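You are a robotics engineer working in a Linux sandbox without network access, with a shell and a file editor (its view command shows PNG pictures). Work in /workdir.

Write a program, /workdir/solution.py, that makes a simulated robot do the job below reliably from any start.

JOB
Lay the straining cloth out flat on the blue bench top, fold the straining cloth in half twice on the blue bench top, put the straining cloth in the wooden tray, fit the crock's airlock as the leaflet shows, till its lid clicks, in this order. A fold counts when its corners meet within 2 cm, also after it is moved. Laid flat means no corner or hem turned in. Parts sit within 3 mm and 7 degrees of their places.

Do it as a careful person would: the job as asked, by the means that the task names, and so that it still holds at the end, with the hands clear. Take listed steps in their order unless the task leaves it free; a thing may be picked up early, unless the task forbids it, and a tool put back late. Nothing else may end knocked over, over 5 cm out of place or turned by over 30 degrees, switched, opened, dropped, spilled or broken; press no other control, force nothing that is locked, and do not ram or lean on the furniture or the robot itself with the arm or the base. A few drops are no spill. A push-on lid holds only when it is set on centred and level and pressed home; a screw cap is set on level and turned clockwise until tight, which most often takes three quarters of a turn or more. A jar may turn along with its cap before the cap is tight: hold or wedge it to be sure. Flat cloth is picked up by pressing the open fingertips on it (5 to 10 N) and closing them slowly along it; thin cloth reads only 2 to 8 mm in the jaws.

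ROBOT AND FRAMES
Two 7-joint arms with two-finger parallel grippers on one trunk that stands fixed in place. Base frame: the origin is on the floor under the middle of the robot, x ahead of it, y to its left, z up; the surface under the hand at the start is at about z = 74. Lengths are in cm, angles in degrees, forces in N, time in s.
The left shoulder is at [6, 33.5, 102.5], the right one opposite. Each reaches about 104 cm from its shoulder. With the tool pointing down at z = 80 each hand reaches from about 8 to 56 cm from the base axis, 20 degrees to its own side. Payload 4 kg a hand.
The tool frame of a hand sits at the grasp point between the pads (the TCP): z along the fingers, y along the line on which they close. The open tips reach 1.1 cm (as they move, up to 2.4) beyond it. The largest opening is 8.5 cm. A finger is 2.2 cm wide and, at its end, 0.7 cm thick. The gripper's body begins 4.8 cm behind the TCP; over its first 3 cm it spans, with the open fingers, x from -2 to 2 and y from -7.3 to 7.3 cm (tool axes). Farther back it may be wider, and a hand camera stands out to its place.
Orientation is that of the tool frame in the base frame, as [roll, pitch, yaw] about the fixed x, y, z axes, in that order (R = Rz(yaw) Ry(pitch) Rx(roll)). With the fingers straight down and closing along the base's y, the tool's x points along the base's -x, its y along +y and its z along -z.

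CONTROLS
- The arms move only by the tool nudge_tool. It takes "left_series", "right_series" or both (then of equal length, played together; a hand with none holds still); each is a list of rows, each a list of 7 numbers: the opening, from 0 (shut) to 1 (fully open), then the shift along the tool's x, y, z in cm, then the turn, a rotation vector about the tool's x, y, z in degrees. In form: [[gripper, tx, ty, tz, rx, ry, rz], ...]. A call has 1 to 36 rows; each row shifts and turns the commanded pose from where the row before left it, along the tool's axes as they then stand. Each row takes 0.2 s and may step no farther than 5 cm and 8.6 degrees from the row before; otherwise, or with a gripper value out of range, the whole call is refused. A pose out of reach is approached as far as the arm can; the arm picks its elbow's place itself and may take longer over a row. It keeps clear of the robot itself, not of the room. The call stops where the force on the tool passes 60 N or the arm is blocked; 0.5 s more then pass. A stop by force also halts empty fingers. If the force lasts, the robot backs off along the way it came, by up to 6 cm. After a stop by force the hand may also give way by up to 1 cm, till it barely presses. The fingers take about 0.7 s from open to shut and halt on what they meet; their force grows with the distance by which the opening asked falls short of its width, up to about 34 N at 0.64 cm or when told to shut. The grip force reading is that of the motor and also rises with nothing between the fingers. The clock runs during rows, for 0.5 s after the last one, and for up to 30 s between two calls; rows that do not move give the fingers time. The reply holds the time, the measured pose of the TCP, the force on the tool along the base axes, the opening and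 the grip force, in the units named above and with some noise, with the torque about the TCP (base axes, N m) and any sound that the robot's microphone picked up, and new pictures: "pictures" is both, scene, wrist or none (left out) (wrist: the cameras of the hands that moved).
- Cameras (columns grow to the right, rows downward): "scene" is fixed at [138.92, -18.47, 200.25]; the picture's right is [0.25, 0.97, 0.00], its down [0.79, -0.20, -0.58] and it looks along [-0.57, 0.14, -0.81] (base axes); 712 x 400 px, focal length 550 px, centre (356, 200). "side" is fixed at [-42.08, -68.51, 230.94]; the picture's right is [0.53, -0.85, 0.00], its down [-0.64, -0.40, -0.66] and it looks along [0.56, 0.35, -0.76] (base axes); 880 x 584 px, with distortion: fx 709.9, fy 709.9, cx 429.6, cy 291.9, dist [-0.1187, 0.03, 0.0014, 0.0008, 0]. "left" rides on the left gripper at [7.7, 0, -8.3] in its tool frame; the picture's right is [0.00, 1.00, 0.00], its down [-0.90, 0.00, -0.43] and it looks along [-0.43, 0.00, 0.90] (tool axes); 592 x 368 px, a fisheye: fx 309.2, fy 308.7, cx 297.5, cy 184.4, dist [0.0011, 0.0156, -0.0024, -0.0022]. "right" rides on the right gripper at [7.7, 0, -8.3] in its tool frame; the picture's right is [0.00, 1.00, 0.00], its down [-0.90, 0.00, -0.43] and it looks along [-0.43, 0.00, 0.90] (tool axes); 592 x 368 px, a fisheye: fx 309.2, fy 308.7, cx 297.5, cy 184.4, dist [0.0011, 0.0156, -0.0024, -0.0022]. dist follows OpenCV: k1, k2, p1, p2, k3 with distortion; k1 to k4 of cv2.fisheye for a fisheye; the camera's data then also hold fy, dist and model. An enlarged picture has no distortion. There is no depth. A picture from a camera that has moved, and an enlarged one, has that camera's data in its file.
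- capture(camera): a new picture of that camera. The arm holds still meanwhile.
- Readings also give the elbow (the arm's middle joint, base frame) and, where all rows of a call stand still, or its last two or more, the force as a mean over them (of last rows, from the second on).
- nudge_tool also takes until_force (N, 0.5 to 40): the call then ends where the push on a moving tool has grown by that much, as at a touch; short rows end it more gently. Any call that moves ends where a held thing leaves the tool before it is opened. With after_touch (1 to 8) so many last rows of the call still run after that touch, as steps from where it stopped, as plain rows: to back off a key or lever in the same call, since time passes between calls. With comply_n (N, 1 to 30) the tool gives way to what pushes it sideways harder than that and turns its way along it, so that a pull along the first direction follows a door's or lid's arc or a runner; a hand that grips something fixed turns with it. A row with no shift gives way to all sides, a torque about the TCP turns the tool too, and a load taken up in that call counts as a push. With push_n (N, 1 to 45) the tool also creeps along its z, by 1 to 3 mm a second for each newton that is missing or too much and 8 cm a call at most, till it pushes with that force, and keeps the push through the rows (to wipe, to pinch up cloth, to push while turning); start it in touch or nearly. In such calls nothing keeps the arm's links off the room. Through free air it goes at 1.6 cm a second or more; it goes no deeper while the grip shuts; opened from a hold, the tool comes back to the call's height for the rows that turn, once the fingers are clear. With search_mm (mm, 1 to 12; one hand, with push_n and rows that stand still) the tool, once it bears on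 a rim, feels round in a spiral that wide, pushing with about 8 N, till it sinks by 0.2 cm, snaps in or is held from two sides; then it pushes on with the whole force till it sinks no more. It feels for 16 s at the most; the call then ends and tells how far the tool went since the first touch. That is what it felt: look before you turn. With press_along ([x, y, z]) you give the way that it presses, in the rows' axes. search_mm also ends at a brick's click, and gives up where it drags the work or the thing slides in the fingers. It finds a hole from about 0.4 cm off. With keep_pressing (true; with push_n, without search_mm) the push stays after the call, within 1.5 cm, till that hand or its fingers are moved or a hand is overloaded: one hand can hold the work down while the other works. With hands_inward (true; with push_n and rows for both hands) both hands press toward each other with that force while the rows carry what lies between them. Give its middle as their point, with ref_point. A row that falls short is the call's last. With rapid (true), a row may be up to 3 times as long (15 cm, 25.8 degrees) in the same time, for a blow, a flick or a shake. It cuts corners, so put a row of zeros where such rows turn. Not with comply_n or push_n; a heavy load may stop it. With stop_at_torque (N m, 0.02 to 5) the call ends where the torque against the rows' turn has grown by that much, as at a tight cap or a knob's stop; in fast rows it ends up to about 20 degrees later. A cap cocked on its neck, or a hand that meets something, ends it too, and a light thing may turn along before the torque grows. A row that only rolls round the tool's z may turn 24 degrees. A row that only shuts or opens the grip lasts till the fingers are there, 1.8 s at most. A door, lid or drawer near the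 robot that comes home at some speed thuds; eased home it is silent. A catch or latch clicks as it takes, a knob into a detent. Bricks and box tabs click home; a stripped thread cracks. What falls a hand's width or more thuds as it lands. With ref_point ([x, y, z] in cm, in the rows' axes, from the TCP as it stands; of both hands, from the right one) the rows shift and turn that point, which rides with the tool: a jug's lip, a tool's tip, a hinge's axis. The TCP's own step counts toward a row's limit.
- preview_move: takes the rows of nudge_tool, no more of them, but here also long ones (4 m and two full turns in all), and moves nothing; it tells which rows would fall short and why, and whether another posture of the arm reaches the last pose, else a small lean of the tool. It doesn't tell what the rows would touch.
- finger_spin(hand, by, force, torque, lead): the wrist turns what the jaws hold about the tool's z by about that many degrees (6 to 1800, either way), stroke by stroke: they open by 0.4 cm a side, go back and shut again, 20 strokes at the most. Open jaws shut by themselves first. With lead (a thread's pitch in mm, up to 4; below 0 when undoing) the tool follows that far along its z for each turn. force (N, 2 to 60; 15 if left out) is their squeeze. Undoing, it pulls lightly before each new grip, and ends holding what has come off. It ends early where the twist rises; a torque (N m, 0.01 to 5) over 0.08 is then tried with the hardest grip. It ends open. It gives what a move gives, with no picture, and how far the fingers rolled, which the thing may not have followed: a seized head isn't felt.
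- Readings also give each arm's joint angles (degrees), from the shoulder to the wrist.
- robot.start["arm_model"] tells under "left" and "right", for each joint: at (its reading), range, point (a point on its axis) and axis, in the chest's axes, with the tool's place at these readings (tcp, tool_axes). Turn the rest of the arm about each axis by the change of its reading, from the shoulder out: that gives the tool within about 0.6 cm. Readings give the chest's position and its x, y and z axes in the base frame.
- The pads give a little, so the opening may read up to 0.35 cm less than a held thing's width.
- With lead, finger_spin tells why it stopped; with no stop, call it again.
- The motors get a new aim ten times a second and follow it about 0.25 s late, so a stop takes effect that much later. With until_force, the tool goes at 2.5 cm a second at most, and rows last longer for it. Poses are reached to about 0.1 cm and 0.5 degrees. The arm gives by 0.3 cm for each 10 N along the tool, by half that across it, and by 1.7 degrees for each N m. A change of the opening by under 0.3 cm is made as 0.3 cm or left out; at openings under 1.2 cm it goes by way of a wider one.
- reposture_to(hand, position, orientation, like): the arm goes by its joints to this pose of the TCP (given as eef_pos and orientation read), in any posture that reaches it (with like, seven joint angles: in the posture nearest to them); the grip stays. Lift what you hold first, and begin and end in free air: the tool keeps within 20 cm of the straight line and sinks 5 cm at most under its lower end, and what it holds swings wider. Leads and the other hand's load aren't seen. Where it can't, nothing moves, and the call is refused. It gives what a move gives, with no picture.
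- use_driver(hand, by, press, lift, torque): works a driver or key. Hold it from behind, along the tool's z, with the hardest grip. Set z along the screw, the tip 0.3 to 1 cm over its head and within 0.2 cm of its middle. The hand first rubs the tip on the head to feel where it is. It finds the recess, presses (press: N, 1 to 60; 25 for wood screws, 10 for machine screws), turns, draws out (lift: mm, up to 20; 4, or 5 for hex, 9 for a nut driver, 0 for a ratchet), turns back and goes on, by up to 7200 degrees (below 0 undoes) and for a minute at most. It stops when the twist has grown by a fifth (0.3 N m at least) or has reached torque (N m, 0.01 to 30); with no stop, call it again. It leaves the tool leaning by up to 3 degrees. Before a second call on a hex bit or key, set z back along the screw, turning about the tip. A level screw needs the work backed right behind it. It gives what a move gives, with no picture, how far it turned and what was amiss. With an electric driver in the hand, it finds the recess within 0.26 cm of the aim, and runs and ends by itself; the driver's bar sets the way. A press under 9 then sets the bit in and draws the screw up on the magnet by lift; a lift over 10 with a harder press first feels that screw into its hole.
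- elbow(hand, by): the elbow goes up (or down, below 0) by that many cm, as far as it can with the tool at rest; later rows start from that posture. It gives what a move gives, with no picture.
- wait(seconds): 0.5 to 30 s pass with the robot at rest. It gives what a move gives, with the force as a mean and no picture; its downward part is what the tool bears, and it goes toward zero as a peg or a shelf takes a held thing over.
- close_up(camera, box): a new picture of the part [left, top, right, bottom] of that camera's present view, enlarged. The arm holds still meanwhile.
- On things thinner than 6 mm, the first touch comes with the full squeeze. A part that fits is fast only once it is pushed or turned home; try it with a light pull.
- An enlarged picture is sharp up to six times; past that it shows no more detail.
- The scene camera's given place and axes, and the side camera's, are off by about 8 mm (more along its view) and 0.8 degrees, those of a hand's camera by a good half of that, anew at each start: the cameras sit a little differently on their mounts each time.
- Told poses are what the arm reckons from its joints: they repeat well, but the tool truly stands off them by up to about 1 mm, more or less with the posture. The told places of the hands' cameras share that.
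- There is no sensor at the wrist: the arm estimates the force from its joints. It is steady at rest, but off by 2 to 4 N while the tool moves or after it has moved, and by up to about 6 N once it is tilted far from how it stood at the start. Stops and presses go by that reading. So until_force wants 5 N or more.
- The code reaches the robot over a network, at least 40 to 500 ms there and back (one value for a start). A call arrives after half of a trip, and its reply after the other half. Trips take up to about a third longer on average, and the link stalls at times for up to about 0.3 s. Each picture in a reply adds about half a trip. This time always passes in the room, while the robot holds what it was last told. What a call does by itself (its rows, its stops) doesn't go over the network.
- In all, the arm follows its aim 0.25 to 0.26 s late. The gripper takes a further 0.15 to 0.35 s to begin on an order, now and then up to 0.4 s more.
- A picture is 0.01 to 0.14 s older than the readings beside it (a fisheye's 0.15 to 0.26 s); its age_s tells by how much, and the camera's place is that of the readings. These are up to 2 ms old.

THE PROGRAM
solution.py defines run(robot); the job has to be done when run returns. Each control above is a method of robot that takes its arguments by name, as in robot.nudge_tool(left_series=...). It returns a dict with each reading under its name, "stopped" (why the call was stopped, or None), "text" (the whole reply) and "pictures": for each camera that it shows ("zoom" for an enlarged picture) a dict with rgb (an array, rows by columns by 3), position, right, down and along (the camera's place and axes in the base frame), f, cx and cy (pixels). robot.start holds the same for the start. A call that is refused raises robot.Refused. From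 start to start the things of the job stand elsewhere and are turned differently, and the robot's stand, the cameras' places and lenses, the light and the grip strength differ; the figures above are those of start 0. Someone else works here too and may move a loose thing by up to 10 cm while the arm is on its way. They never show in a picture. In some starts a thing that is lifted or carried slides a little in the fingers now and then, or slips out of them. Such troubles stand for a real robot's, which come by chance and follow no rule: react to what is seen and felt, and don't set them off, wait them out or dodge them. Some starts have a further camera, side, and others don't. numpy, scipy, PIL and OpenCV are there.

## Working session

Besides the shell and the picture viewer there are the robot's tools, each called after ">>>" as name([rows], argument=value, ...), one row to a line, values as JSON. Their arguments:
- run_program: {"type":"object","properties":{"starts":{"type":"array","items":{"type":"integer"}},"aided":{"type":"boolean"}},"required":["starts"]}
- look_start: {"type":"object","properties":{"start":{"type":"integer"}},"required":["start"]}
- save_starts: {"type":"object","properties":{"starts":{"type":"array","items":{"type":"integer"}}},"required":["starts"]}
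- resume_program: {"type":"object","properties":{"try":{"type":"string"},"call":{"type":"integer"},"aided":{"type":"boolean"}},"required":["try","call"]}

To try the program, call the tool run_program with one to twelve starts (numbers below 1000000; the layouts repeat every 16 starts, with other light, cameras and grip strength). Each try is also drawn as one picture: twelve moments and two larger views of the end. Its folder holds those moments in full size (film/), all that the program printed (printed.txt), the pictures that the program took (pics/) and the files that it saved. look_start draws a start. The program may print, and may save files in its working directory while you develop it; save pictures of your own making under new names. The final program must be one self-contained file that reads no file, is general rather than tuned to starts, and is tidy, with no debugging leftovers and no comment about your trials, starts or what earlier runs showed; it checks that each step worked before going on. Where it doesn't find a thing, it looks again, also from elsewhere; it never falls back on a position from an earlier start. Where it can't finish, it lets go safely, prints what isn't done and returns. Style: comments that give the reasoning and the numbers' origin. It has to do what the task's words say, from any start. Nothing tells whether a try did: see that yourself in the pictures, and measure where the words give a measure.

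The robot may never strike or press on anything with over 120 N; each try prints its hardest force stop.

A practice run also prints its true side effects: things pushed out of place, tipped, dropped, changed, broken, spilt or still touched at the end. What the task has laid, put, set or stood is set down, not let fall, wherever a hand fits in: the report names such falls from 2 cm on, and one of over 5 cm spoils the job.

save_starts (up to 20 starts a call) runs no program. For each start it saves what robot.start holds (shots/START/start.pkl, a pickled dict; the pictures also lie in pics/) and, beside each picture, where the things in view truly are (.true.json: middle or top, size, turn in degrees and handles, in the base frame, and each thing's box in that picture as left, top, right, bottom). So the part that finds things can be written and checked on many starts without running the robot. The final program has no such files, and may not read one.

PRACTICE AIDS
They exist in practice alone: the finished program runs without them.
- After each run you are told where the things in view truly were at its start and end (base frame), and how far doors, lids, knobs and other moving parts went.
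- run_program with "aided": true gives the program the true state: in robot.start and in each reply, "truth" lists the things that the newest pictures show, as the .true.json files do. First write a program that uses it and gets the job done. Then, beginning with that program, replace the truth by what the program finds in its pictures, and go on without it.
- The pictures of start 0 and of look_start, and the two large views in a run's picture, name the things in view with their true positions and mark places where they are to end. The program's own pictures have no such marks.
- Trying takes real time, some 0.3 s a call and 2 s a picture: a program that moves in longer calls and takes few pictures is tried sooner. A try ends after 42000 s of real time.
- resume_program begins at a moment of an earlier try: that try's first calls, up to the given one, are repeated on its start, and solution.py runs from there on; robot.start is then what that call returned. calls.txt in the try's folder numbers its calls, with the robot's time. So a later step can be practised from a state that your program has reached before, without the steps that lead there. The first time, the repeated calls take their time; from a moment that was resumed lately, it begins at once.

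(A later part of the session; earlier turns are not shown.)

```bash
cd /workdir && for s in 16 17 18 22; do echo "=== $s"; cat runs/016_start$s/printed.txt | cut -c1-260; done
```

```text
=== 16
=== 17
=== 18
=== 22
```

```bash
cd /workdir && for s in 20 21 23 25 27 28 29 31; do echo "=== $s"; cat runs/016_start$s/printed.txt | cut -c1-260; done
```

```text
=== 20
=== 21
=== 23
=== 25
=== 27
=== 28
=== 29
=== 31
```

```bash
cd /workdir && ls runs/016_start16 | head -20; for s in 16 17 18 22; do echo "=== $s"; grep -v -E '^(SEEN|PEEK|ROUND|UNDER|CALL)' runs/016_start$s/log.txt | cut -c1-200 | wc -l; done; head -60 runs/016_start22/log.txt | cut -c1-250; cat dev/wrap.py
```

```text
c022.jpg
c036.jpg
c052.jpg
c065.jpg
c083.jpg
c111.jpg
c124.jpg
c137.jpg
c151.jpg
c158.jpg
c176.jpg
c183.jpg
c201.jpg
c208.jpg
c217.jpg
calls.txt
film
film.png
log.txt
pics
=== 16
387
=== 17
387
=== 18
354
=== 22
323
  #1 t3.3 survey | l p[52.0, 24.3, 111.2] F[0, 0, 1] g8.52/0 J[-20, 22, -21, 73, -18, 86, 91] | r p[52.1, -24.4, 111.2] F[2, 0, -1] g8.52/0 J[-19, 22, -21, 73, -18, 86, 91]
  #2 capture whole<survey
  #3 capture whole<survey
  #4 t7.3 survey | l p[54.1, 20.3, 111.4] F[0, 2, 0] g8.52/0 J[13, 10, -7, 88, 10, 61, -24] | r p[54.1, -20.3, 111.3] F[1, 0, 2] g8.52/0 J[14, 10, -7, 88, 10, 60, -23]
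  #5 capture whole<survey
  #6 capture whole<survey
crock 0.8 ring 0.66 lid 0.87 block 0.78 bung 0.35 cup 0.87 float 0.88   #7 t12.5 measure_edge<survey | r p[34.2, -15.1, 89.5] F[1, 0, 0] g8.52/0 J[27, 12, -12, 127, 16, 34, -52]
  #8 close_up enlarged<measure_edge<survey
LAYOUT None
lane -19.87367670603085 bench Bench(edge=np.float64(31.94793027802082), right=np.float64(-62.67367670603085), left=np.float64(62.92632329396915)) Tray(centre=array([ 58.4 , -30.35]), angle=np.float64(6.0), size=array([26.7, 25.7])) {'crock': array([6
  #9 t16.0 see_tray<move_tray<put_cloth_away | l p[49.0, 31.0, 102.0] F[1, 1, 2] g8.52/0 J[0, 18, -4, 90, 1, 72, -4] | r p[53.9, -29.2, 112.1] F[-2, -1, 1] g8.52/0 J[3, 13, -2, 80, 2, 74, -6]
  #10 capture whole<see_tray<move_tray
  #11 t19.4 move_tray<put_cloth_away<put_cloth_away | r p[50.7, -18.7, 81.5] F[2, 0, 0] g3.43/0 J[18, 33, -2, 113, 11, 23, -23]
  #12 t21.5 move_tray<put_cloth_away<put_cloth_away | r p[50.7, -18.7, 78.0] F[1, -1, 1] g3.43/0 J[19, 38, -1, 114, 12, 17, -24]
  #13 t23.2 move_tray<put_cloth_away<put_cloth_away | r p[50.7, -18.7, 78.0] F[0, 1, 2] g0.41/28 J[19, 38, -1, 114, 12, 17, -24]
  #14 t27.9 move_tray<put_cloth_away<put_cloth_away | r p[80.4, -37.6, 78.1] F[1, 0, 0] g0.41/27 J[-7, 67, -8, 44, 8, 58, 1]
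  #15 t30.2 move_tray<put_cloth_away<put_cloth_away | r p[79.4, -37.4, 84.0] F[2, -1, 1] g2.99/0 J[-7, 62, -8, 45, 8, 62, 1]
  #16 t32.9 see_tray<move_tray<put_cloth_away | l p[49.0, 30.9, 102.0] F[1, 2, 1] g8.52/0 J[0, 18, -4, 90, 1, 72, -4] | r p[74.6, -49.9, 111.2] F[3, -1, 1] g8.52/0 J[-22, 40, -12, 43, 2, 73, 14]
  #17 capture whole<see_tray<move_tray
  #18 t37.0 see_cloth<lay_flat<put_cloth_away | l p[49.0, 30.9, 102.0] F[1, 2, 0] g8.52/0 J[0, 18, -4, 90, 1, 72, -4] | r p[50.9, -14.5, 115.2] F[2, 2, 0] g8.52/0 J[-19, 24, -43, 68, -8, 85, 70]
  #19 close_up enlarged<see_cloth<lay_flat
SEEN open 0.28 None 
     TRUE [[45.5, 1.9, 74.1], [44.0, -8.5, 75.9], [57.1, -10.3, 74.2], [64.2, 11.6, 74.1]] top 80.9 open 0.28
SIDES [('hem', 1.7)]
  #20 t41.3 pinch<pinch_pass<pinch_best_side | l p[61.4, 7.7, 86.3] F[0, 0, 1] g5.03/0 J[6, 47, -23, 77, 5, 50, 51] | r p[56.2, -7.1, 86.3] F[1, 2, -1] g5.03/0 J[1, 36, -26, 114, -6, 2, 32]
  #21 t42.6 pinch<pinch_pass<pinch_best_side | l p[61.3, 7.9, 78.8] F[0, 1, 1] g5.03/0 J[6, 53, -22, 80, 7, 41, 52] | r p[56.1, -7.1, 78.8] F[4, 1, 0] g5.03/0 J[2, 46, -25, 116, -3, -10, 33]
  #22 t43.7 pinch<pinch_pass<pinch_best_side | l p[61.4, 7.9, 76.8] F[0, 1, 1] g5.03/0 J[6, 54, -21, 81, 7, 38, 52] | r p[56.2, -7.1, 76.8] F[5, 2, -1] g5.03/0 J[2, 49, -24, 116, -2, -13, 34]
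  #23 t47.3 pinch<pinch_pass<pinch_best_side | l p[59.3, 7.5, 76.7] F[3, 2, 8] g0.24/31 J[7, 53, -21, 86, 7, 35, 50] | r p[54.7, -5.4, 76.8] F[4, -2, 8] g0.56/5 J[6, 48, -23, 118, -5, -16, 33]
  #24 t48.3 pinch<pinch_pass<pinch_best_side | l p[59.0, 7.5, 76.7] F[2, 1, 4] g0.24/31 J[7, 53, -21, 86, 7, 35, 50] | r p[54.6, -5.4, 76.9] F[4, 0, 3] g0.56/4 J[6, 48, -23, 118, -5, -16, 33]
  #25 t51.0 squeeze<pinch<pinch_pass | r p[54.6, -5.5, 76.9] F[3, 1, -1] g0.41/30 J[6, 48, -23, 118, -5, -16, 33]
  #26 t55.9 pinch_pass<pinch_best_side<lay_flat | l p[41.5, -12.8, 115.4] F[0, 0, 2] g0.24/31 J[48, 32, 0, 44, -7, 95, -49] | r p[41.6, -26.8, 115.0] F[1, -2, 1] g0.36/30 J[-5, 6, -7, 82, -9, 92, -2]
  #27 t59.0 pinch_pass<pinch_best_side<lay_flat | l p[41.5, -8.2, 115.3] F[0, -2, 2] g0.24/31 J[45, 26, 0, 55, -7, 90, -45] | r p[41.6, -31.5, 115.0] F[2, 3, -1] g0.36/30 J[-10, 6, -4, 82, -10, 93, 6] | stopped in row 12 (right hand): the force on th
  #28 capture peek<pinch_pass<pinch_best_side
PEEK taut TRUE [[40.1, -26.1, 87.3], [30.8, -28.3, 98.7], [38.2, -32.6, 112.9], [37.7, -7.1, 112.8]] top 115.9 open 0.18
  #29 t62.5 pinch_pass<pinch_best_side<lay_flat | l p[28.7, -8.6, 90.6] F[0, -1, 1] g0.24/30 J[54, 25, -5, 103, -4, 43, -55] | r p[28.6, -31.1, 90.4] F[1, 2, 1] g0.36/30 J[-11, 3, -2, 136, -14, 44, 19]
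  #30 t67.7 pinch_pass<pinch_best_side<lay_flat | l p[71.4, -8.4, 77.2] F[-1, 0, 2] g0.24/30 J[26, 69, -7, 43, -5, 52, -24] | r p[71.8, -31.1, 77.3] F[1, 3, 6] g0.36/30 J[-2, 63, 2, 53, -14, 65, 9]
  #31 t69.8 let_go<pinch_pass<pinch_best_side | l p[71.4, -6.7, 83.0] F[1, 0, -1] g3.43/0 J[25, 64, -7, 44, -5, 57, -24] | r p[71.7, -32.8, 82.8] F[-1, 1, -2] g3.37/0 J[-4, 60, 3, 50, -13, 72, 9]
  #32 t74.7 see_cloth<lay_flat<put_cloth_away | l p[49.1, 31.1, 102.0] F[0, 1, 1] g8.52/0 J[1, 18, -2, 89, 0, 72, -3] | r p[50.9, -35.2, 115.3] F[2, 1, 0] g8.52/0 J[-32, 24, -22, 63, -16, 99, 99]
  #33 close_up enlarged<see_cloth<lay_flat
SEEN open 0.47 angle 24.0 size [39.  34.4] gaps [ 0.1 18.3 15.4  4.7] sides [-0.1  0.   0.   0. ] spill 1.1 corners [[42.9, -21.6], [56.8, -52.9], [92.4, -37.0], [78.4, -5.6]] 
     TRUE [[42.9, -21.4, 74.3], [51.2, -28.0, 75.6], [68.3, -34.7, 75.3], [70.3, -7.6, 74.1]] top 78.4 open 0.47
SIDES [('near', 21.3), ('right', 28.4), ('left', 4.9), ('far', 13.9)]
  #34 t82.3 pinch<pinch_pass<pinch_best_side | l p[72.1, -11.0, 86.3] F[2, 1, 0] g5.00/0 J[27, 61, -13, 46, 6, 49, 11] | r p[46.6, -23.0, 86.4] F[-1, -1, 1] g5.03/0 J[31, 32, 10, 103, 11, 52, -120]
  #35 t83.7 pinch<pinch_pass<pinch_best_side | l p[72.1, -11.1, 79.0] F[2, 1, 2] g5.00/0 J[27, 66, -12, 50, 7, 40, 11] | r p[46.6, -23.0, 78.9] F[0, 0, 1] g5.03/0 J[31, 40, 11, 107, 11, 40, -122]
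  #36 t84.8 pinch<pinch_pass<pinch_best_side | l p[72.1, -11.1, 76.8] F[2, 2, 2] g5.00/0 J[27, 67, -12, 50, 7, 38, 11] | r p[46.6, -22.9, 76.8] F[-1, 0, 1] g5.03/0 J[31, 42, 11, 107, 11, 38, -122]
  #37 t88.4 pinch<pinch_pass<pinch_best_side | l p[70.5, -12.7, 76.8] F[2, 4, 8] g0.41/3 J[30, 66, -10, 52, 7, 37, 8] | r p[49.2, -22.8, 76.7] F[-1, 0, 6] g0.20/30 J[30, 44, 11, 102, 10, 39, -120]
  #38 t89.7 pinch<pinch_pass<pinch_best_side | l p[70.4, -12.8, 76.8] F[2, 2, 5] g0.27/7 J[29, 66, -11, 52, 7, 37, 9] | r p[49.2, -22.8, 76.7] F[-1, 1, 4] g0.20/31 J[30, 44, 11, 102, 10, 40, -120]
  #39 t91.8 squeeze<pinch<pinch_pass | l p[70.4, -12.8, 76.8] F[2, 1, 4] g0.24/30 J[30, 66, -10, 52, 7, 37, 8]
  #40 t96.4 pinch_pass<pinch_best_side<lay_flat | l p[41.5, -7.4, 115.1] F[1, -2, 1] g0.24/30 J[42, 27, -4, 54, -5, 92, -46] | r p[41.8, -32.1, 115.3] F[-1, 0, 1] g0.20/30 J[-27, 8, -23, 80, -7, 94, 4]
  #41 t97.8 pinch_pass<pinch_best_side<lay_flat | l p[41.4, -7.2, 115.2] F[1, -1, 0] g0.24/30 J[42, 26, -4, 54, -5, 92, -46] | r p[41.8, -32.4, 115.3] F[0, 3, 1] g0.20/30 J[-27, 8, -22, 80, -7, 94, 4] | stopped in row 3 (right hand): the force on the
  #42 capture peek<pinch_pass<pinch_best_side
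PEEK taut TRUE [[39.2, -33.2, 111.4], [45.3, -38.8, 86.0], [42.8, -3.5, 82.4], [37.7, -4.7, 107.9]] top 114.7 open 0.18
  #43 t101.4 pinch_pass<pinch_best_side<lay_flat | l p[28.8, -7.4, 90.4] F[0, 0, 1] g0.20/31 J[51, 25, -8, 105, -3, 42, -56] | r p[28.7, -32.2, 90.5] F[-1, 0, 0] g0.20/30 J[-28, 4, -18, 135, -12, 44, 20]
  #44 t106.5 pinch_pass<pinch_best_side<lay_flat | l p[71.5, -7.3, 77.1] F[1, 0, 2] g0.24/30 J[25, 68, -9, 45, -2, 50, -25] | r p[71.9, -32.2, 77.2] F[-1, 1, 5] g0.20/30 J[-8, 64, -9, 52, -2, 64, 4]
  #45 t108.7 let_go<pinch_pass<pinch_best_side | l p[71.4, -5.5, 82.9] F[1, 1, 0] g3.40/0 J[23, 63, -9, 46, -3, 55, -24] | r p[71.7, -34.0, 82.8] F[0, 0, -1] g3.40/0 J[-9, 60, -9, 49, -2, 71, 5]
  #46 t112.8 see_cloth<lay_flat<put_cloth_away | l p[49.2, 31.2, 102.0] F[1, -1, 0] g8.52/0 J[-1, 18, -5, 89, 1, 72, -3] | r p[51.0, -35.3, 115.1] F[2, 1, 1] g8.48/0 J[-40, 27, -39, 63, -9, 97, 94]
  #47 close_up enlarged<see_cloth<lay_flat
SEEN open 0.77 angle 4.0 size [34.4 39. ] gaps [0.2 0.2 8.1 6.9] sides [-0.7 -0.5 -0.  -0.8] spill 0.4 corners [[46.2, -1.5], [48.5, -39.7], [82.3, -37.4], [79.6, 1.5]] 
     TRUE [[68.7, -36.4, 74.3], [48.8, -39.5, 74.1], [46.1, -0.6, 74.1], [71.0, 0.9, 76.7]] top 76.9 open 0.76
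  #48 t117.8 slide<slide_to_edge<at_edge | l p[53.1, -5.0, 79.4] F[1, 0, 1] g0.00/23 J[29, 51, -10, 77, 0, 46, -37] | r p[54.6, -35.4, 79.3] F[0, 0, 1] g0.00/22 J[-16, 44, -11, 95, -3, 44, 11]


# ================================================================= development wrapper
import pickle, traceback, sys as _sys, time as _time, builtins as _b
np.set_printoptions(precision=2, suppress=True, linewidth=220)
_LOG = open('log.txt', 'w'); _REC = []; _P = None
def print(*a, **k):
    _b.print(*a, file=_LOG, **k); _LOG.flush()
def _where():
    f = _sys._getframe(2); names = []
    while f and f.f_code.co_name != 'run':
        if f.f_code.co_name not in ('play', 'go', 'aim', 'call', '<lambda>', '_run'): names.append(f.f_code.co_name)
        f = f.f_back
    return '<'.join(names[:3])
class Proxy:
    def __init__(s, robot):
        s.r, s.start, s.Refused, s.n, s.T, s.t = robot, robot.start, robot.Refused, 0, {}, 0
        s.truth(robot.start); s.last = robot.start
    def truth(s, r):
        s.now = {t['name'] + ('_top' if 'top' in t else ''): t for t in r.pop('truth', [])}; s.T.update(s.now)
    def __getattr__(s, name):
        def call(**k):
            s.n += 1; w = _where()
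            if name == 'close_up' and 'see_cloth' in w and s.last['time'] > CLOTH_CAP: raise TimeoutError('cloth cap')
            if s.last['time'] > CAP: raise TimeoutError('cap')
            try: r = getattr(s.r, name)(**k)
            except s.r.Refused as e:
                print('  #%d %s %s REFUSED %s' % (s.n, name, w, str(e)[:300])); raise
            if r.get('pictures'):
                s.truth(r); _REC.append(dict(n=s.n, where=w, pictures=r['pictures'], truth=s.now, pose={h: (s.last[h + '_eef_pos'], s.last[h + '_orientation'], s.last[h + '_finger_gap']) for h in HANDS}))
                pickle.dump(_REC[-1], open('rec%03d.pkl' % s.n, 'wb')); _REC.pop()
                print('  #%d %s %s' % (s.n, name, w))
            elif 'left_eef_pos' in r:
                s.last = r; hs = [h for h in HANDS if h + '_series' in k or k.get('hand') == h]
                extra = [l[:230] for l in r['text'].split('\n') if l and not l.startswith(('left_', 'right_', 'time', 'chest', 'left joints', 'right joints', 'stops so far'))]
                print('  #%d t%.1f %s' % (s.n, r['time'], w), *['%s p%s F%s g%.2f/%d J%s' % (h[0], np.round(r[h + '_eef_pos'], 1).tolist(), np.round(r[h + '_contact_force']).astype(int).tolist(), r[h + '_finger_gap'], r[h + '_gripper_force'], np.round(r[h + '_joint angles']).astype(int).tolist()) for h in hs], *extra, sep=' | ')
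            return r
        return call
def _cloth():
    t = _P.now.get('straining cloth')
    return 'TRUE %s top %s open %s' % (t['own_corners'], t['top_z'], t['lies_open']) if t else 'no truth'
def peek(tag):
    if not PEEK: return
    cam = 'side' if 'side' in _P.start['pictures'] else 'scene'
    _P.capture(camera=cam); print('PEEK', tag, _cloth())
def note(cloth, outline):
    print('SEEN', cloth and 'open %.2f' % cloth.open, outline and 'angle %.1f size %s gaps %s sides %s spill %.1f corners %s' % (outline.angle, outline.size, outline.gaps.round(1), (sides_of(outline) - np.tile(outline.size[::-1], 2)).round(1), outline.spill, outline.corners.round(1).tolist()), '\n    ', _cloth())
    if cloth is not None and _P.n:
        P = cloth.plan; im = P.rgb.copy(); px = lambda p: tuple(((p - P.origin) * P.density).astype(int)[::-1].tolist())
        for p in cloth.rim[::4]: cv2.circle(im, px(p), 1, (0, 0, 0), -1)
        for k in range(4 if outline else 0): cv2.line(im, px(outline.corners[k]), px(outline.corners[k - 1]), (0, 255, 0), 1)
        cv2.imwrite('c%03d.jpg' % _P.n, im[::-1, ::-1, ::-1])
def note_round(guess, circle, free):
    near = sorted((t for t in _P.now.values() if 'foot_top_z' in t), key=lambda t: distance(np.r_[t['centre'][:2], t['foot_top_z'][1]], guess))[:1]
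    print('ROUND guess', np.array(guess), 'got', circle.centre, 'axis', circle.axis, '%.2f' % circle.support, free and ('free', free.centre, round(float(free.support), 2)), [(t['name'], t['centre'], t['foot_top_z'], t['tilt']) for t in near])
_run, _cloth_job = run, put_cloth_away
def put_cloth_away(site, to_do):
    try:
        if DO_CLOTH: _cloth_job(site, to_do)
    except Exception:
        print('CLOTH FAILED', traceback.format_exc())
    print('CLOTH END', _P.last['time'], to_do, _P.T.get('straining cloth'))
def run(robot):
    global _P
    _P = Proxy(robot)
    try: _run(_P)
    except Exception: print('CRASH', traceback.format_exc())
    print('END', _P.last['time'])
PEEK = DO_CLOTH = True

CLOTH_CAP, CAP = 430, 620
```

```bash
cd /workdir && cat src/h_cloth.py
```

```text
# -------------------------------------------------------------------------------------- handling the cloth

# A pinch from above crumples what it takes, so it serves only to open the heap. For the rest the cloth is slid
# over the bench's edge and taken by its faces, the fingers pointing along that edge.
PINCH = 5.0                             # opening that gathers enough cloth to hold
OVERHANG = 2.0                          # most of a finger's width; more than that droops and gets creased
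BEFORE_EDGE = FINGER_HALF + 0.3         # from the bench's edge to the middle of the fingers
BITE = 2.5                              # how far the fingertips reach in from the cloth's side
LOW_DIP, HIGH_DIP = 22, 58              # of the fingers: beside the bench, and with the hand's body over it
TOE = 7                                 # keeps the hand's body clear of the bench's edge
LAYER = 0.2                             # the cloth's thickness
ROLLED = -162                           # the held edge turned over, as far as the last joint allows

Pinch = namedtuple('Pinch', 'cost xy azimuth way inward')


def face_approach(hand, xy):
    """From above to beside the cloth. Tipping over far from the body leads the wrist round its limits."""
    x, y = xy
    s = SIDE[hand]
    return [dipped(hand, lambda dip: tip_at(tip, sideways(hand, dip, 0, toe), 6.5), dip) for tip, dip, toe in (
        ((58, y + 14 * s, 99), 48, 0), ((55, y + 4 * s, 96), 27, 0), ((max(46, x + 6), y + 4 * s, 93), LOW_DIP, 0),
        ((x - 1.3, y + 3 * s, TOP + 8), LOW_DIP, -4), ((x - 1.3, y + 3 * s, TOP + 3), LOW_DIP, 2),
        ((x - 1, y + 3 * s, TOP - 0.4), LOW_DIP, TOE))]


def face_closing(hand, xy):
    """In over the corner and shut. The hand gives way meanwhile, so the lower fingertip rises straight up."""
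    R, dip = sideways(hand, LOW_DIP, 0, TOE), math.radians(LOW_DIP)
    gaps = [6.5, 5.2, 4.0, 2.9, 1.8, 0.9, 0]

    def place(gap):
        inward = gap / 2 * math.sin(dip) + (TIP - tip_length(gap)) * math.cos(dip)
        return np.r_[xy + inward * unit(R[:2, 2]), TOP + 0.2 - 0.09 * gap]

    # The fingers follow an order about a row later than the arm.
    return ([tip_at(place(6.5), R, 6.5, 4)] + [tip_at(place(was), R, gap) for was, gap in zip(gaps, gaps[1:] + [0])]
            + [Way(rows=2)])


def face_hold(hand, xy, height, dip, roll, toe=0):
    tip = np.r_[xy, TOP + height]
    return dipped(hand, lambda dip: above(xy, height, within_reach(hand, tip, sideways(hand, dip, roll, toe), AHEAD)),
                  dip)


def face_release(hand, way):
    """Open with the lower finger staying where it is, and draw that finger out from under the cloth."""
    opened, out = way.p + way.R[:, 1] * np.sign(way.R[2, 1]), LEFT * SIDE[hand]
    return [Way(opened + out * aside + UP * up, way.R, 2.0, rows)
            for aside, up, rows in ((0, 0, 3), (0, 0, 2), (2.5, 0.9, 4), (3.2, 4, 1))]


def smoothing(hand, way, layers):
    """A corner that was held keeps a curl. Shut fingers stroke it outward, just clear of the flat cloth."""
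    outward = np.array([1, SIDE[hand]])
    corner = (way.p + TIP * way.R[:, 2])[:2] + outward * (OVERHANG - BEFORE_EDGE, BITE)
    return [touching(corner - outward * inside, layers * LAYER + height, way.R)._replace(rows=rows)
            for inside, height, rows in ((3, 3.5, 3), (3, 0.5, 2), (1.5, 0.25, 2), (0, 0.15, 3), (-0.5, 3, 1))]


def fold_ways(hand, start, end, layers=1):
    """An arch a little inside the half circle, so the cloth is never taut; the hand rolls over with the edge."""
    arch = [(-0.96, 0.22), (-0.7, 0.56), (-0.35, 0.82), (0, 0.93), (0.35, 0.82), (0.7, 0.52), (0.92, 0.25), (1, 0.1)]
    ways = [face_hold(hand, start + (end - start) * (1 + along) / 2, height * distance(start, end) / 2,
                      np.interp(k, [0.4, 0.9], [LOW_DIP, HIGH_DIP]), max(ROLLED, -198 * k), TOE * (1 - 2 * k))
            for k, (along, height) in zip(np.arange(1, 9) / 8, arch)]
    return ways + [above(end, 0.3 + layers * LAYER, ways[-1].R)]


def draw_places(depth=LENGTH):
    """Drawing the cloth up over the bench's edge strokes it out. x from that edge and height of the grips, in two
    stages: hanging free and lowered in front of the bench, then drawn in until the tail lies 1 cm inside the edge.
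    """
    return [(-3.2, 39), (-3.2, 14)], [(3, 4.5), (20, 4), (depth - 0.2, 4), (depth + 0.8, 2.5), (depth + 0.8, 0.4)]


def pinch_choices(hand, cloth, target, closing, posts, turn=0.0):
    """Ways to pinch as near to target as both fingers land on cloth, if possible along closing; best first.

    turn is how far the cloth will be turned afterward.
    """
    spots, choices = target + grid(7, 0.35), []
    for azimuth in range(-90, 91, 15):
        wide, along = heading(azimuth), heading(azimuth + 90)
        feet = np.array([s * (PINCH / 2 + 0.6) * along + k * wide for s in (1, 0, -1) for k in (-0.7, 0.7)])
        off = distance(spots, target) + 20 * (1 - cloth.plan.at(cloth.mask, spots[:, None] + feet).min(1))
        xy = spots[off.argmin()]
        for lean in (-15, 0, 15, 25, 35, 45):
            way = touching(xy, 0, downward(azimuth, lean), PINCH)
            cost = (off.min() + 2.5 * abs(wide @ closing) + 0.02 * abs(lean - 10) + 0.004 * abs(azimuth + turn)
                    + 3 * strain(hand, way) + 2 * max(0, 1.5 - clearance(way, posts)))
            choices.append(Pinch(cost, xy, azimuth, way, along * np.sign(along @ (cloth.centre - xy))))
    return sorted(choices, key=lambda choice: choice.cost)[:30]


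def pinch_pair(cloth, targets, posts):
    """Cost and pinches of the best way to take hold at two targets, each a place and a direction of closing."""
    turn = wrap(90 - angle_of(targets[0][0] - targets[1][0]))
    lefts, rights = (pinch_choices(hand, cloth, *target, posts, turn) for hand, target in zip(HANDS, targets))
    best = (np.inf, None)
    for left in lefts:
        for right in rights:
            if left.cost + right.cost < best[0]:
                room = hands_apart(left.way, right.way)
                cost = left.cost + right.cost + 2 * max(0, 4 - room)
                if room > 1.5 and cost < best[0]:
                    best = (cost, {'left': left, 'right': right})
    return best


class ClothWork:
    """Laying flat, folding and putting away, all done in one lane of the bench."""

    def __init__(self, site):
        self.site, self.arms, self.edge = site, site.arms, site.bench.edge
        self.lane = None
        self.choose_lane(LENGTH, WIDTH)

    def choose_lane(self, depth, width):
        """y of the lane: as far left, for the left arm's reach, as leaves that hand room by the small things."""
        middle, posts = (self.site.bench.left + self.site.bench.right) / 2, posts_of(self.site.things)

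        def room(lane):
            start = np.array([self.edge - BEFORE_EDGE, lane + width / 2 - BITE + 1])
            draw = [face_hold('left', start + (depth + 2.2 - x, 0), 0.4, HIGH_DIP, ROLLED, -TOE)
                    for x in (0, 3.5, 9, 15, 21, 27)]
            ways = (face_approach('left', start) + fold_ways('left', start, start + (depth - 1.2, 0)) + draw
                    + face_release('left', draw[0]) + face_release('left', draw[1]))
            return min(1.5, min(clearance(way, posts) for way in ways))

        # Farther right, the other hand would meet the tray at the far end of a cloth that lies lengthwise.
        self.lane = max(middle - np.arange(13, 21 if depth == LENGTH else 24), key=room)

    def both(self, ways, hands=HANDS):
        return {hand: ways(hand) for hand in hands}

    def down(self, hands):
        return unit(np.mean([-self.arms.R[hand][2] for hand in hands], 0)).tolist()

    def holders(self):
        return [hand for hand in HANDS if self.arms.opening[hand] == 0 and self.arms.gap(hand) > 0.05]

    def check_hold(self):
        if len(self.holders()) < 2:
            raise Trouble('a hand does not hold the cloth')

    def width(self):
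        return distance(self.arms.tip('left'), self.arms.tip('right'))

    # ---- sliding

    def slide(self, spots, pivot, target, turn):
        """Press the cloth with shut fingers at two spots, and move it so that pivot goes to target."""
        arms = self.arms

        def pose(hand, k, height, dip):
            xy = pivot + (target - pivot) * k + spun(spots[hand] - pivot, turn * k)
            R = turned(UP, turn * (k - 0.5)) @ sideways(hand, dip)
            return touching(xy, height, within_reach(hand, np.r_[xy, TOP + height], R))

        dip = max((80, 70, 60), key=lambda dip: min(6, hands_apart(*(pose(hand, 1, 0, dip) for hand in HANDS))))
        arms.go(self.both(lambda hand: [arms.raised(hand, 95)] + [pose(hand, 0, z, dip) for z in (20, 3)]))
        arms.play(self.both(lambda hand: [pose(hand, 0, 0.7, dip)]), 1.1)
        steps = np.linspace(0, 1, int(abs(turn) / 5) + 2)[1:]
        # The force reading is off by up to 4 N, and with less than 3 N the fingers slip on the cloth.
        stopped = arms.play(self.both(lambda hand: [Way(rows=8)] + [pose(hand, k, 0.7, dip) for k in steps] + [Way()]),
                            1.5, push_n=8, press_along=self.down(HANDS))
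        apart = unit(arms.p['left'] - arms.p['right'])
        arms.play(self.both(lambda hand: [arms.shifted(hand, 1.5 * UP),
                                          arms.shifted(hand, 6 * UP + 2 * SIDE[hand] * apart)]))
        self.site.cloth_y += target[1] - pivot[1]
        peek('slid')  #DEV
        if stopped:
            raise Trouble('sliding the cloth was stopped')

    def quarter_turn(self, outline):
        """Turn the folded cloth to the left. Each hand presses near the side that goes ahead, so nothing buckles."""
        middle, (depth, width) = outline.corners.mean(0), outline.size
        self.choose_lane(width, depth)
        spots = self.both(lambda hand: middle + SIDE[hand] * spun((5 - depth / 2, width / 2 - 5), outline.angle))
        self.slide(spots, middle, np.array([self.edge + 3 + width / 2, self.lane]), 90 - outline.angle)
        return self.see(outline.size[::-1])

    def slide_to_edge(self, outline):
        """Make the near side overhang, each hand leading with the side that goes ahead."""
        near, angle = outline.corners[:2].mean(0), angle_of(outline.corners[0] - outline.corners[1]) - 90
        target = np.array([self.edge - OVERHANG, np.clip(near[1], self.lane - 2, self.lane)])
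        spots = {}
        for hand, corner, gap in zip(HANDS, outline.corners, outline.gaps[::-1]):
            along = 6.5 if corner[0] > target[0] - 0.9 else max(6.5, outline.size[0] - gap - 6.5)
            spots[hand] = corner + spun((along, -4.5 * SIDE[hand]), angle)
        self.slide(spots, near, target, -angle)

    def see(self, size):
        """The outline of the cloth, which has to be a rectangle of this size."""
        cloth = self.site.see_cloth()
        outline = cloth.outline([size])
        note(cloth, outline)  #DEV
        if outline.spill > 3 or outline.gaps[2:].max() > 3:
            raise Trouble('the cloth has lost its shape')
        return outline

    def see_again(self, earlier, flat):
        """What overhangs droops out of sight, so a flat cloth's near corners are reckoned from its far ones."""
        if not flat:
            cloth = self.site.see_cloth()
            note(cloth, cloth.outline([earlier.size]))  #DEV
            return cloth.outline([earlier.size])
        outline = self.see(earlier.size)
        outline.corners[:2, 0] = outline.corners[:1:-1, 0] - sides_of(earlier)[::-2] * heading(outline.angle)[0]
        return outline

    def at_edge(self, outline, flat=True):
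        """Slide the cloth until it is seen to overhang as it should. Returns the outline there."""
        self.choose_lane(*outline.size)
        for _ in range(5):
            x, y = outline.corners[:2].T
            if abs(self.edge - OVERHANG - x).max() < (0.7 if flat else 1) and -4 < y.mean() - self.lane < 2:
                return outline
            self.slide_to_edge(outline)
            outline = self.see_again(outline, flat)
        raise Trouble("the cloth would not slide to the bench's edge")

    # ---- taking hold and letting go

    def take_corners(self, outline, flat=True):
        """Take the near corners by their faces. Returns the outline at that time and where the fingertips are."""
        arms = self.arms
        for _ in range(3):
            outline = self.at_edge(outline, flat)
            tips = {hand: np.array([self.edge - BEFORE_EDGE, corner[1] - BITE * SIDE[hand]])
                    for hand, corner in zip(HANDS, outline.corners)}
            approach = self.both(lambda hand: face_approach(hand, tips[hand]))
            arms.go(self.both(lambda hand: [arms.raised(hand, 98), approach[hand][0]]), 4.8, 1.5)
            # The left arm reaches across. With its elbow low, fingers and forearm would line up and the wrist flip.
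            arms.lift_elbow('right', 25)
            arms.lift_elbow('left', 8)
            arms.go(self.both(lambda hand: approach[hand][1:4]), 4.5, 1)
            arms.lift_elbow('left', 8)
            arms.go(self.both(lambda hand: approach[hand][4:]), 4.5, 0.35)
            stopped = arms.play(self.both(lambda hand: face_closing(hand, tips[hand])), 1.5)
            if not stopped:
                arms.squeeze(HANDS)
            peek('faced')  #DEV
            if not stopped and len(self.holders()) == 2:
                return outline, tips
            print('The fingers missed a corner.')
            arms.play(self.both(lambda hand: [Way(gap=6.5)] + approach[hand][::-1]), 3)
            outline = self.see_again(outline, flat)
        raise Trouble('the corners could not be taken')

    def let_go_of_faces(self, layers=None):
        """If told how many layers lie there, smooth the corners too."""
        arms = self.arms
        held = self.both(lambda hand: Way(arms.p[hand], arms.R[hand]))
        peek('down')  #DEV
        arms.play(self.both(lambda hand: face_release(hand, held[hand])))
        peek('free')  #DEV
        if layers:
            arms.play(self.both(lambda hand: smoothing(hand, held[hand], layers)))
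        self.site.cloth_y = (arms.tip('left')[1] + arms.tip('right')[1]) / 2

        def clear(hand):
            tip = arms.tip(hand) + 10 * UP + 2 * SIDE[hand] * LEFT
            return [eased(hand, tip_at(tip, within_reach(hand, tip, held[hand].R)))]

        arms.play(self.both(clear))
        arms.rest()

    def pinch(self, pinches):
        """Press with 7 N and shut slowly, the inner finger staying put, so that only the rim is drawn in."""
        arms = self.arms

        def pose(hand, height, attempt=0):
            return touching(pinches[hand].xy + 0.7 * attempt * pinches[hand].inward, height, pinches[hand].way.R, PINCH)

        def high(hand):
            xy = pinches[hand].xy
            return above(xy, 22, within_reach(hand, np.r_[xy, TOP + 22], pinches[hand].way.R), PINCH)

        def stroke(hand):
            inward, fingers = np.r_[pinches[hand].inward, 0], arms.R[hand][:, 2]
            return [Way(rows=4)] + [
                arms.shifted(hand, inward * (PINCH - gap) / 2 - fingers * (tip_length(gap) - tip_length(PINCH)), gap)
                for gap in np.linspace(PINCH, 0, 9)[1:]] + [Way(rows=2)]

        empty = list(pinches)
        arms.go(self.both(lambda hand: [arms.raised(hand, 98), high(hand), pose(hand, 10)], empty))
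        for attempt in range(3):
            arms.play(self.both(lambda hand: [pose(hand, 2.5, attempt)], empty), 3)
            arms.play(self.both(lambda hand: [pose(hand, 0.45, attempt)], empty), 1.1)
            arms.play(self.both(stroke, empty), push_n=7 + attempt, press_along=self.down(empty))
            arms.play(self.both(lambda hand: [arms.shifted(hand, 0.25 * UP)], empty))
            arms.squeeze(empty)
            empty = [hand for hand in empty if arms.gap(hand) < 0.18]       # two layers read 0.24 or more
            if not empty:
                return
            arms.play(self.both(lambda hand: [Way(gap=3), arms.shifted(hand, 2 * UP, PINCH)], empty))
        self.let_go(pinches)
        raise Trouble('the pinch took no cloth')

    def let_go(self, hands):
        """Open outward, so that the inner finger doesn't push the cloth, and rise."""
        arms = self.arms
        arms.play(self.both(lambda hand: [arms.shifted(hand, 1.7 * SIDE[hand] * LEFT + z * UP, 3.4, rows)
                                          for z, rows in ((0, 3), (0, 1), (2, 2), (6, 1))], hands))

    def carried(self, hand, x, height, width, azimuth=0.0):
        xy = np.array([self.edge + x, self.lane + SIDE[hand] * width / 2])
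        R = sideways(hand, 80, -SIDE[hand] * azimuth)
        return above(xy, height, within_reach(hand, np.r_[xy, TOP + height], R))

    def lay_down(self):
        """Lift whatever is held clear, and lay it down along the lane. This also gives a heap a new shape."""
        arms, hands = self.arms, self.holders()
        idle = [hand for hand in HANDS if hand not in hands]
        if idle:
            arms.play(self.both(lambda hand: [Way(gap=3.4), arms.shifted(hand, 4 * SIDE[hand] * LEFT + 3 * UP)], idle))
            arms.rest(idle)
        if hands:
            width = min(self.width(), 24) if len(hands) == 2 else 8
            x = min(14, np.mean([arms.tip(hand)[0] for hand in hands]) - self.edge)
            for stage in ([(x, 46)], [(14, 46), (22, 20), (32, 3)]):
                arms.play(self.both(lambda hand: [self.carried(hand, *place, width) for place in stage], hands), 3)
            self.let_go(hands)
            self.site.cloth_y = self.lane
            arms.rest()

    # ---- laying flat

    def pinch_pass(self, pinches):
        """Pinch with both hands, stretch the cloth between them and draw it over the edge."""
        arms = self.arms
        self.choose_lane(LENGTH, WIDTH)
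        self.pinch(pinches)
        left, right = (pinches[hand].xy for hand in HANDS)
        width, x = np.clip(self.width(), 13, 24), (left[0] + right[0]) / 2 - self.edge
        turn = wrap(90 - angle_of(left - right))

        def pose(hand, x, height):
            untwisted = pinches[hand].azimuth + turn        # more than a quarter turn from there rolls the side in
            return self.carried(hand, x, height, width, np.clip(0, untwisted - 90, untwisted + 90))

        arms.go(self.both(lambda hand: [arms.shifted(hand, 5 * UP), pose(hand, x / 2 + 5, 24), pose(hand, 10, 39)]),
                4, 0.8)
        self.check_hold()
        apart = LEFT * (33 - width) / 2
        arms.play(self.both(lambda hand: [arms.shifted(hand, SIDE[hand] * apart)]), 0.5, until_force=6)
        width = self.width() - 0.8
        arms.squeeze(HANDS)
        self.check_hold()
        peek('taut')  #DEV
        for stage, step in zip(draw_places(), (3.5, 2.5)):
            arms.go(self.both(lambda hand: [pose(hand, *place) for place in stage]), step, 1)
            self.check_hold()
        self.let_go(HANDS)
        self.site.cloth_y = self.lane

    def face_pass(self, outline):
        """Take the near corners by their faces and draw the cloth over the edge."""
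        arms = self.arms
        tips = self.take_corners(outline, flat=False)[1]
        half, (hang, draw) = (tips['left'][1] - tips['right'][1]) / 2, draw_places(outline.size[0])

        def pose(hand, x, height, dip, roll):
            y = np.interp(height, [22, 39], [self.lane, max(self.lane, -20)])   # high up, the right wrist needs that
            return face_hold(hand, np.array([self.edge + x, y + half * SIDE[hand]]), height, dip, roll, -TOE)

        for ways, step in ((lambda hand: [pose(hand, 0, 8, LOW_DIP, -40), pose(hand, 2, 22, 26, -90)], 2.5),
                           (lambda hand: [pose(hand, *place, 30, -90) for place in hang], 3.5),
                           (lambda hand: [pose(hand, *place, HIGH_DIP, ROLLED) for place in draw], 2.5)):
            arms.go(self.both(ways), step, 1)
            self.check_hold()
        self.let_go_of_faces(layers=1)

    def reshuffle(self, cloth):
        """Lift the cloth by the point that sticks out most, which is likely to be a corner."""
        target = cloth.rim[distance(cloth.rim, cloth.centre).argmax()]
        best = self.both(lambda hand: pinch_choices(hand, cloth, target, unit(target - cloth.centre),
                                                    self.site.posts())[0])
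        hand = min(HANDS, key=lambda hand: best[hand].cost)
        self.arms.rest()
        self.pinch({hand: best[hand]})
        self.arms.play({hand: [self.arms.shifted(hand, 5 * UP)]})
        self.lay_down()

    def pinch_best_side(self, cloth, outline, tried):
        """A pass by the two neighbouring corners that lie best, so that a side that is turned in hangs free."""
        posts, options = self.site.posts(), []
        if outline is None:                             # too crumpled to show its shape, but stripes mark the hems
            ends = cloth.hem_ends()
            if ends:
                options.append((*pinch_pair(cloth, [(end, across(run)) for end, run in ends], posts), 'hem'))
        else:
            # The far corners were held last, and a pinch leaves even a true corner 3 cm or more short.
            doubts = np.r_[outline.gaps[:2], 1 + np.maximum(0, outline.gaps[2:] - 3) / 2]
            for side, corners in {'near': [0, 1], 'right': [1, 2], 'left': [3, 0], 'far': [3, 2]}.items():
                cost, pinches = pinch_pair(cloth, [(outline.tips[k], unit(outline.corners[k] - cloth.centre))
                                                   for k in corners], posts)
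                cost = doubts[corners].sum() + cost / 3 + 3 * tried.count(side) + 2 * (side == 'far')
                options.append((cost, pinches, side))
        print('SIDES', [(side, round(float(cost), 1)) for cost, _, side in options])  #DEV
        _, pinches, side = min(options, key=lambda option: option[0], default=(0, None, None))
        tried.append(side)
        if pinches:
            self.pinch_pass(pinches)
        else:
            self.reshuffle(cloth)

    def lay_flat(self):
        """Returns the outline once all four corners show and every side has its length."""
        best, tried = 0, []                             # the moves since the cloth last got more open
        for _ in range(16):
            cloth = self.site.see_cloth()
            outline = cloth.outline(WHOLE) if cloth.open >= 0.45 else None
            note(cloth, outline)  #DEV
            # Clean corners read within 0.5 cm of the rectangle's, turned ones 1.3 or more. Between lie those
            # that keep a curl, and these have to do once further passes haven't taken it out.
            allowed = min(1.2, 0.8 + 0.2 * tried.count('faces'))
            if outline and outline.spill < 2 and max(*outline.gaps, *np.tile(outline.size[::-1], 2)
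                                                     - sides_of(outline) - 0.4) <= allowed:
                return outline
            if cloth.open > best + 0.03:
                best, tried = cloth.open, []
            try:
                if len(tried) > 4:
                    best = 0
                    self.reshuffle(cloth)
                elif outline and outline.gaps[:2].max() <= 2 and cloth.open > 0.58 and tried[-3:] != ['faces'] * 3:
                    tried.append('faces')
                    self.face_pass(outline)
                else:
                    self.pinch_best_side(cloth, outline, tried)
            except Trouble as trouble:
                print('Laying the cloth flat:', trouble)
                self.lay_down()
        raise Trouble('the cloth would not lie flat')

    # ---- folding and putting away

    def fold(self, outline, layers):
        """Fold the near side of so many layers onto the far one. Returns the new outline."""
        outline, tips = self.take_corners(outline)
        ends = {}
        for hand, near, far in zip(HANDS, outline.corners[:2], outline.corners[:1:-1]):
            along, aside = spun(tips[hand] - near, -outline.angle)
            ends[hand] = far + spun((-along, aside), outline.angle)
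        for part, step in ((slice(4), 2.5), (slice(4, None), 2)):
            self.arms.go(self.both(lambda hand: fold_ways(hand, tips[hand], ends[hand], layers)[part]), step, 0.5)
            self.check_hold()
        self.let_go_of_faces(2 * layers)
        folded = self.see(outline.size * (0.5, 1))
        # Corners that miss each other by d make the whole wider by d, or deeper by half of it. The bend takes 1 cm.
        misses = sides_of(folded) * (1, 2, 1, 2) + (0, 1, 0, 1) - sides_of(outline)
        print('MISSES', misses)  #DEV
        if misses.max() > 2.2:
            raise Trouble('the corners of the fold do not meet')
        return folded

    def fold_twice(self, outline):
        return self.fold(self.quarter_turn(self.fold(outline, 1)), 2)

    def put_in_tray(self, packet):
        """Fetch the tray behind the packet, lift that by its fold and lay it in, far side first."""
        site, arms = self.site, self.arms
        depth = packet.size[0]
        packet = self.at_edge(packet)
        site.move_tray((self.edge - OVERHANG + depth + 3 + TRAY_SIDE / 2, self.lane + 2), 0)
        tips = self.take_corners(packet)[1]
        tray, half = site.tray, (tips['left'][1] - tips['right'][1]) / 2
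        length = depth - (OVERHANG - BEFORE_EDGE)       # from the grips to the far side

        def over_tray(hand, x, height, dip, roll):
            xy = tray.centre + spun((x, half * SIDE[hand]), tray.angle)
            return face_hold(hand, xy, TRAY_FLOOR - TOP + height, dip, roll)

        first = depth / 2 + 0.9                         # the far side is dragged back by the 0.9 cm
        lay = [(first - (length + 0.9) * k, (length + 1) * (1 - k) + math.sin(math.pi * k) + 0.7 * k,
                np.interp(k, [0.2, 0.9], [30, 62]), -70 * (1 - k)) for k in np.linspace(0, 1, 6)]
        arms.go(self.both(lambda hand: [face_hold(hand, tips[hand] + (1, 0), 6, LOW_DIP, -30, TOE),
                                        face_hold(hand, tips[hand] + (6, 0), length + 6, 30, -70)]), 2, 1)
        self.check_hold()
        arms.go(self.both(lambda hand: [over_tray(hand, first, length + 6, 30, -70), Way(rows=3)]), 2, 1)
        self.check_hold()
        peek('over')  #DEV
        arms.go(self.both(lambda hand: [over_tray(hand, *place) for place in lay]), 1.5, 1)
        self.let_go_of_faces()
        self.check_in_tray(packet.size)

    def check_in_tray(self, size):
        self.site.see_tray()
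        tray = self.site.tray
        picture = self.site.eyes.enlarged('right', np.r_[tray.centre, TRAY_FLOOR], 16)
        plan = Plan(picture, tray.centre, 16, TRAY_FLOOR + 0.6)
        mask = cloth_mask(plan, abs(spun(plan.points - tray.centre, -tray.angle)).max(2) < TRAY_SIDE / 2)
        cloth = None if mask is None else Cloth(plan, mask)
        outline = cloth and cloth.outline([size])
        note(cloth, outline)  #DEV
        if not outline or outline.spill > 2.5 or outline.gaps.max() > 2.5:
            raise Trouble('the cloth does not lie folded in the tray')
```

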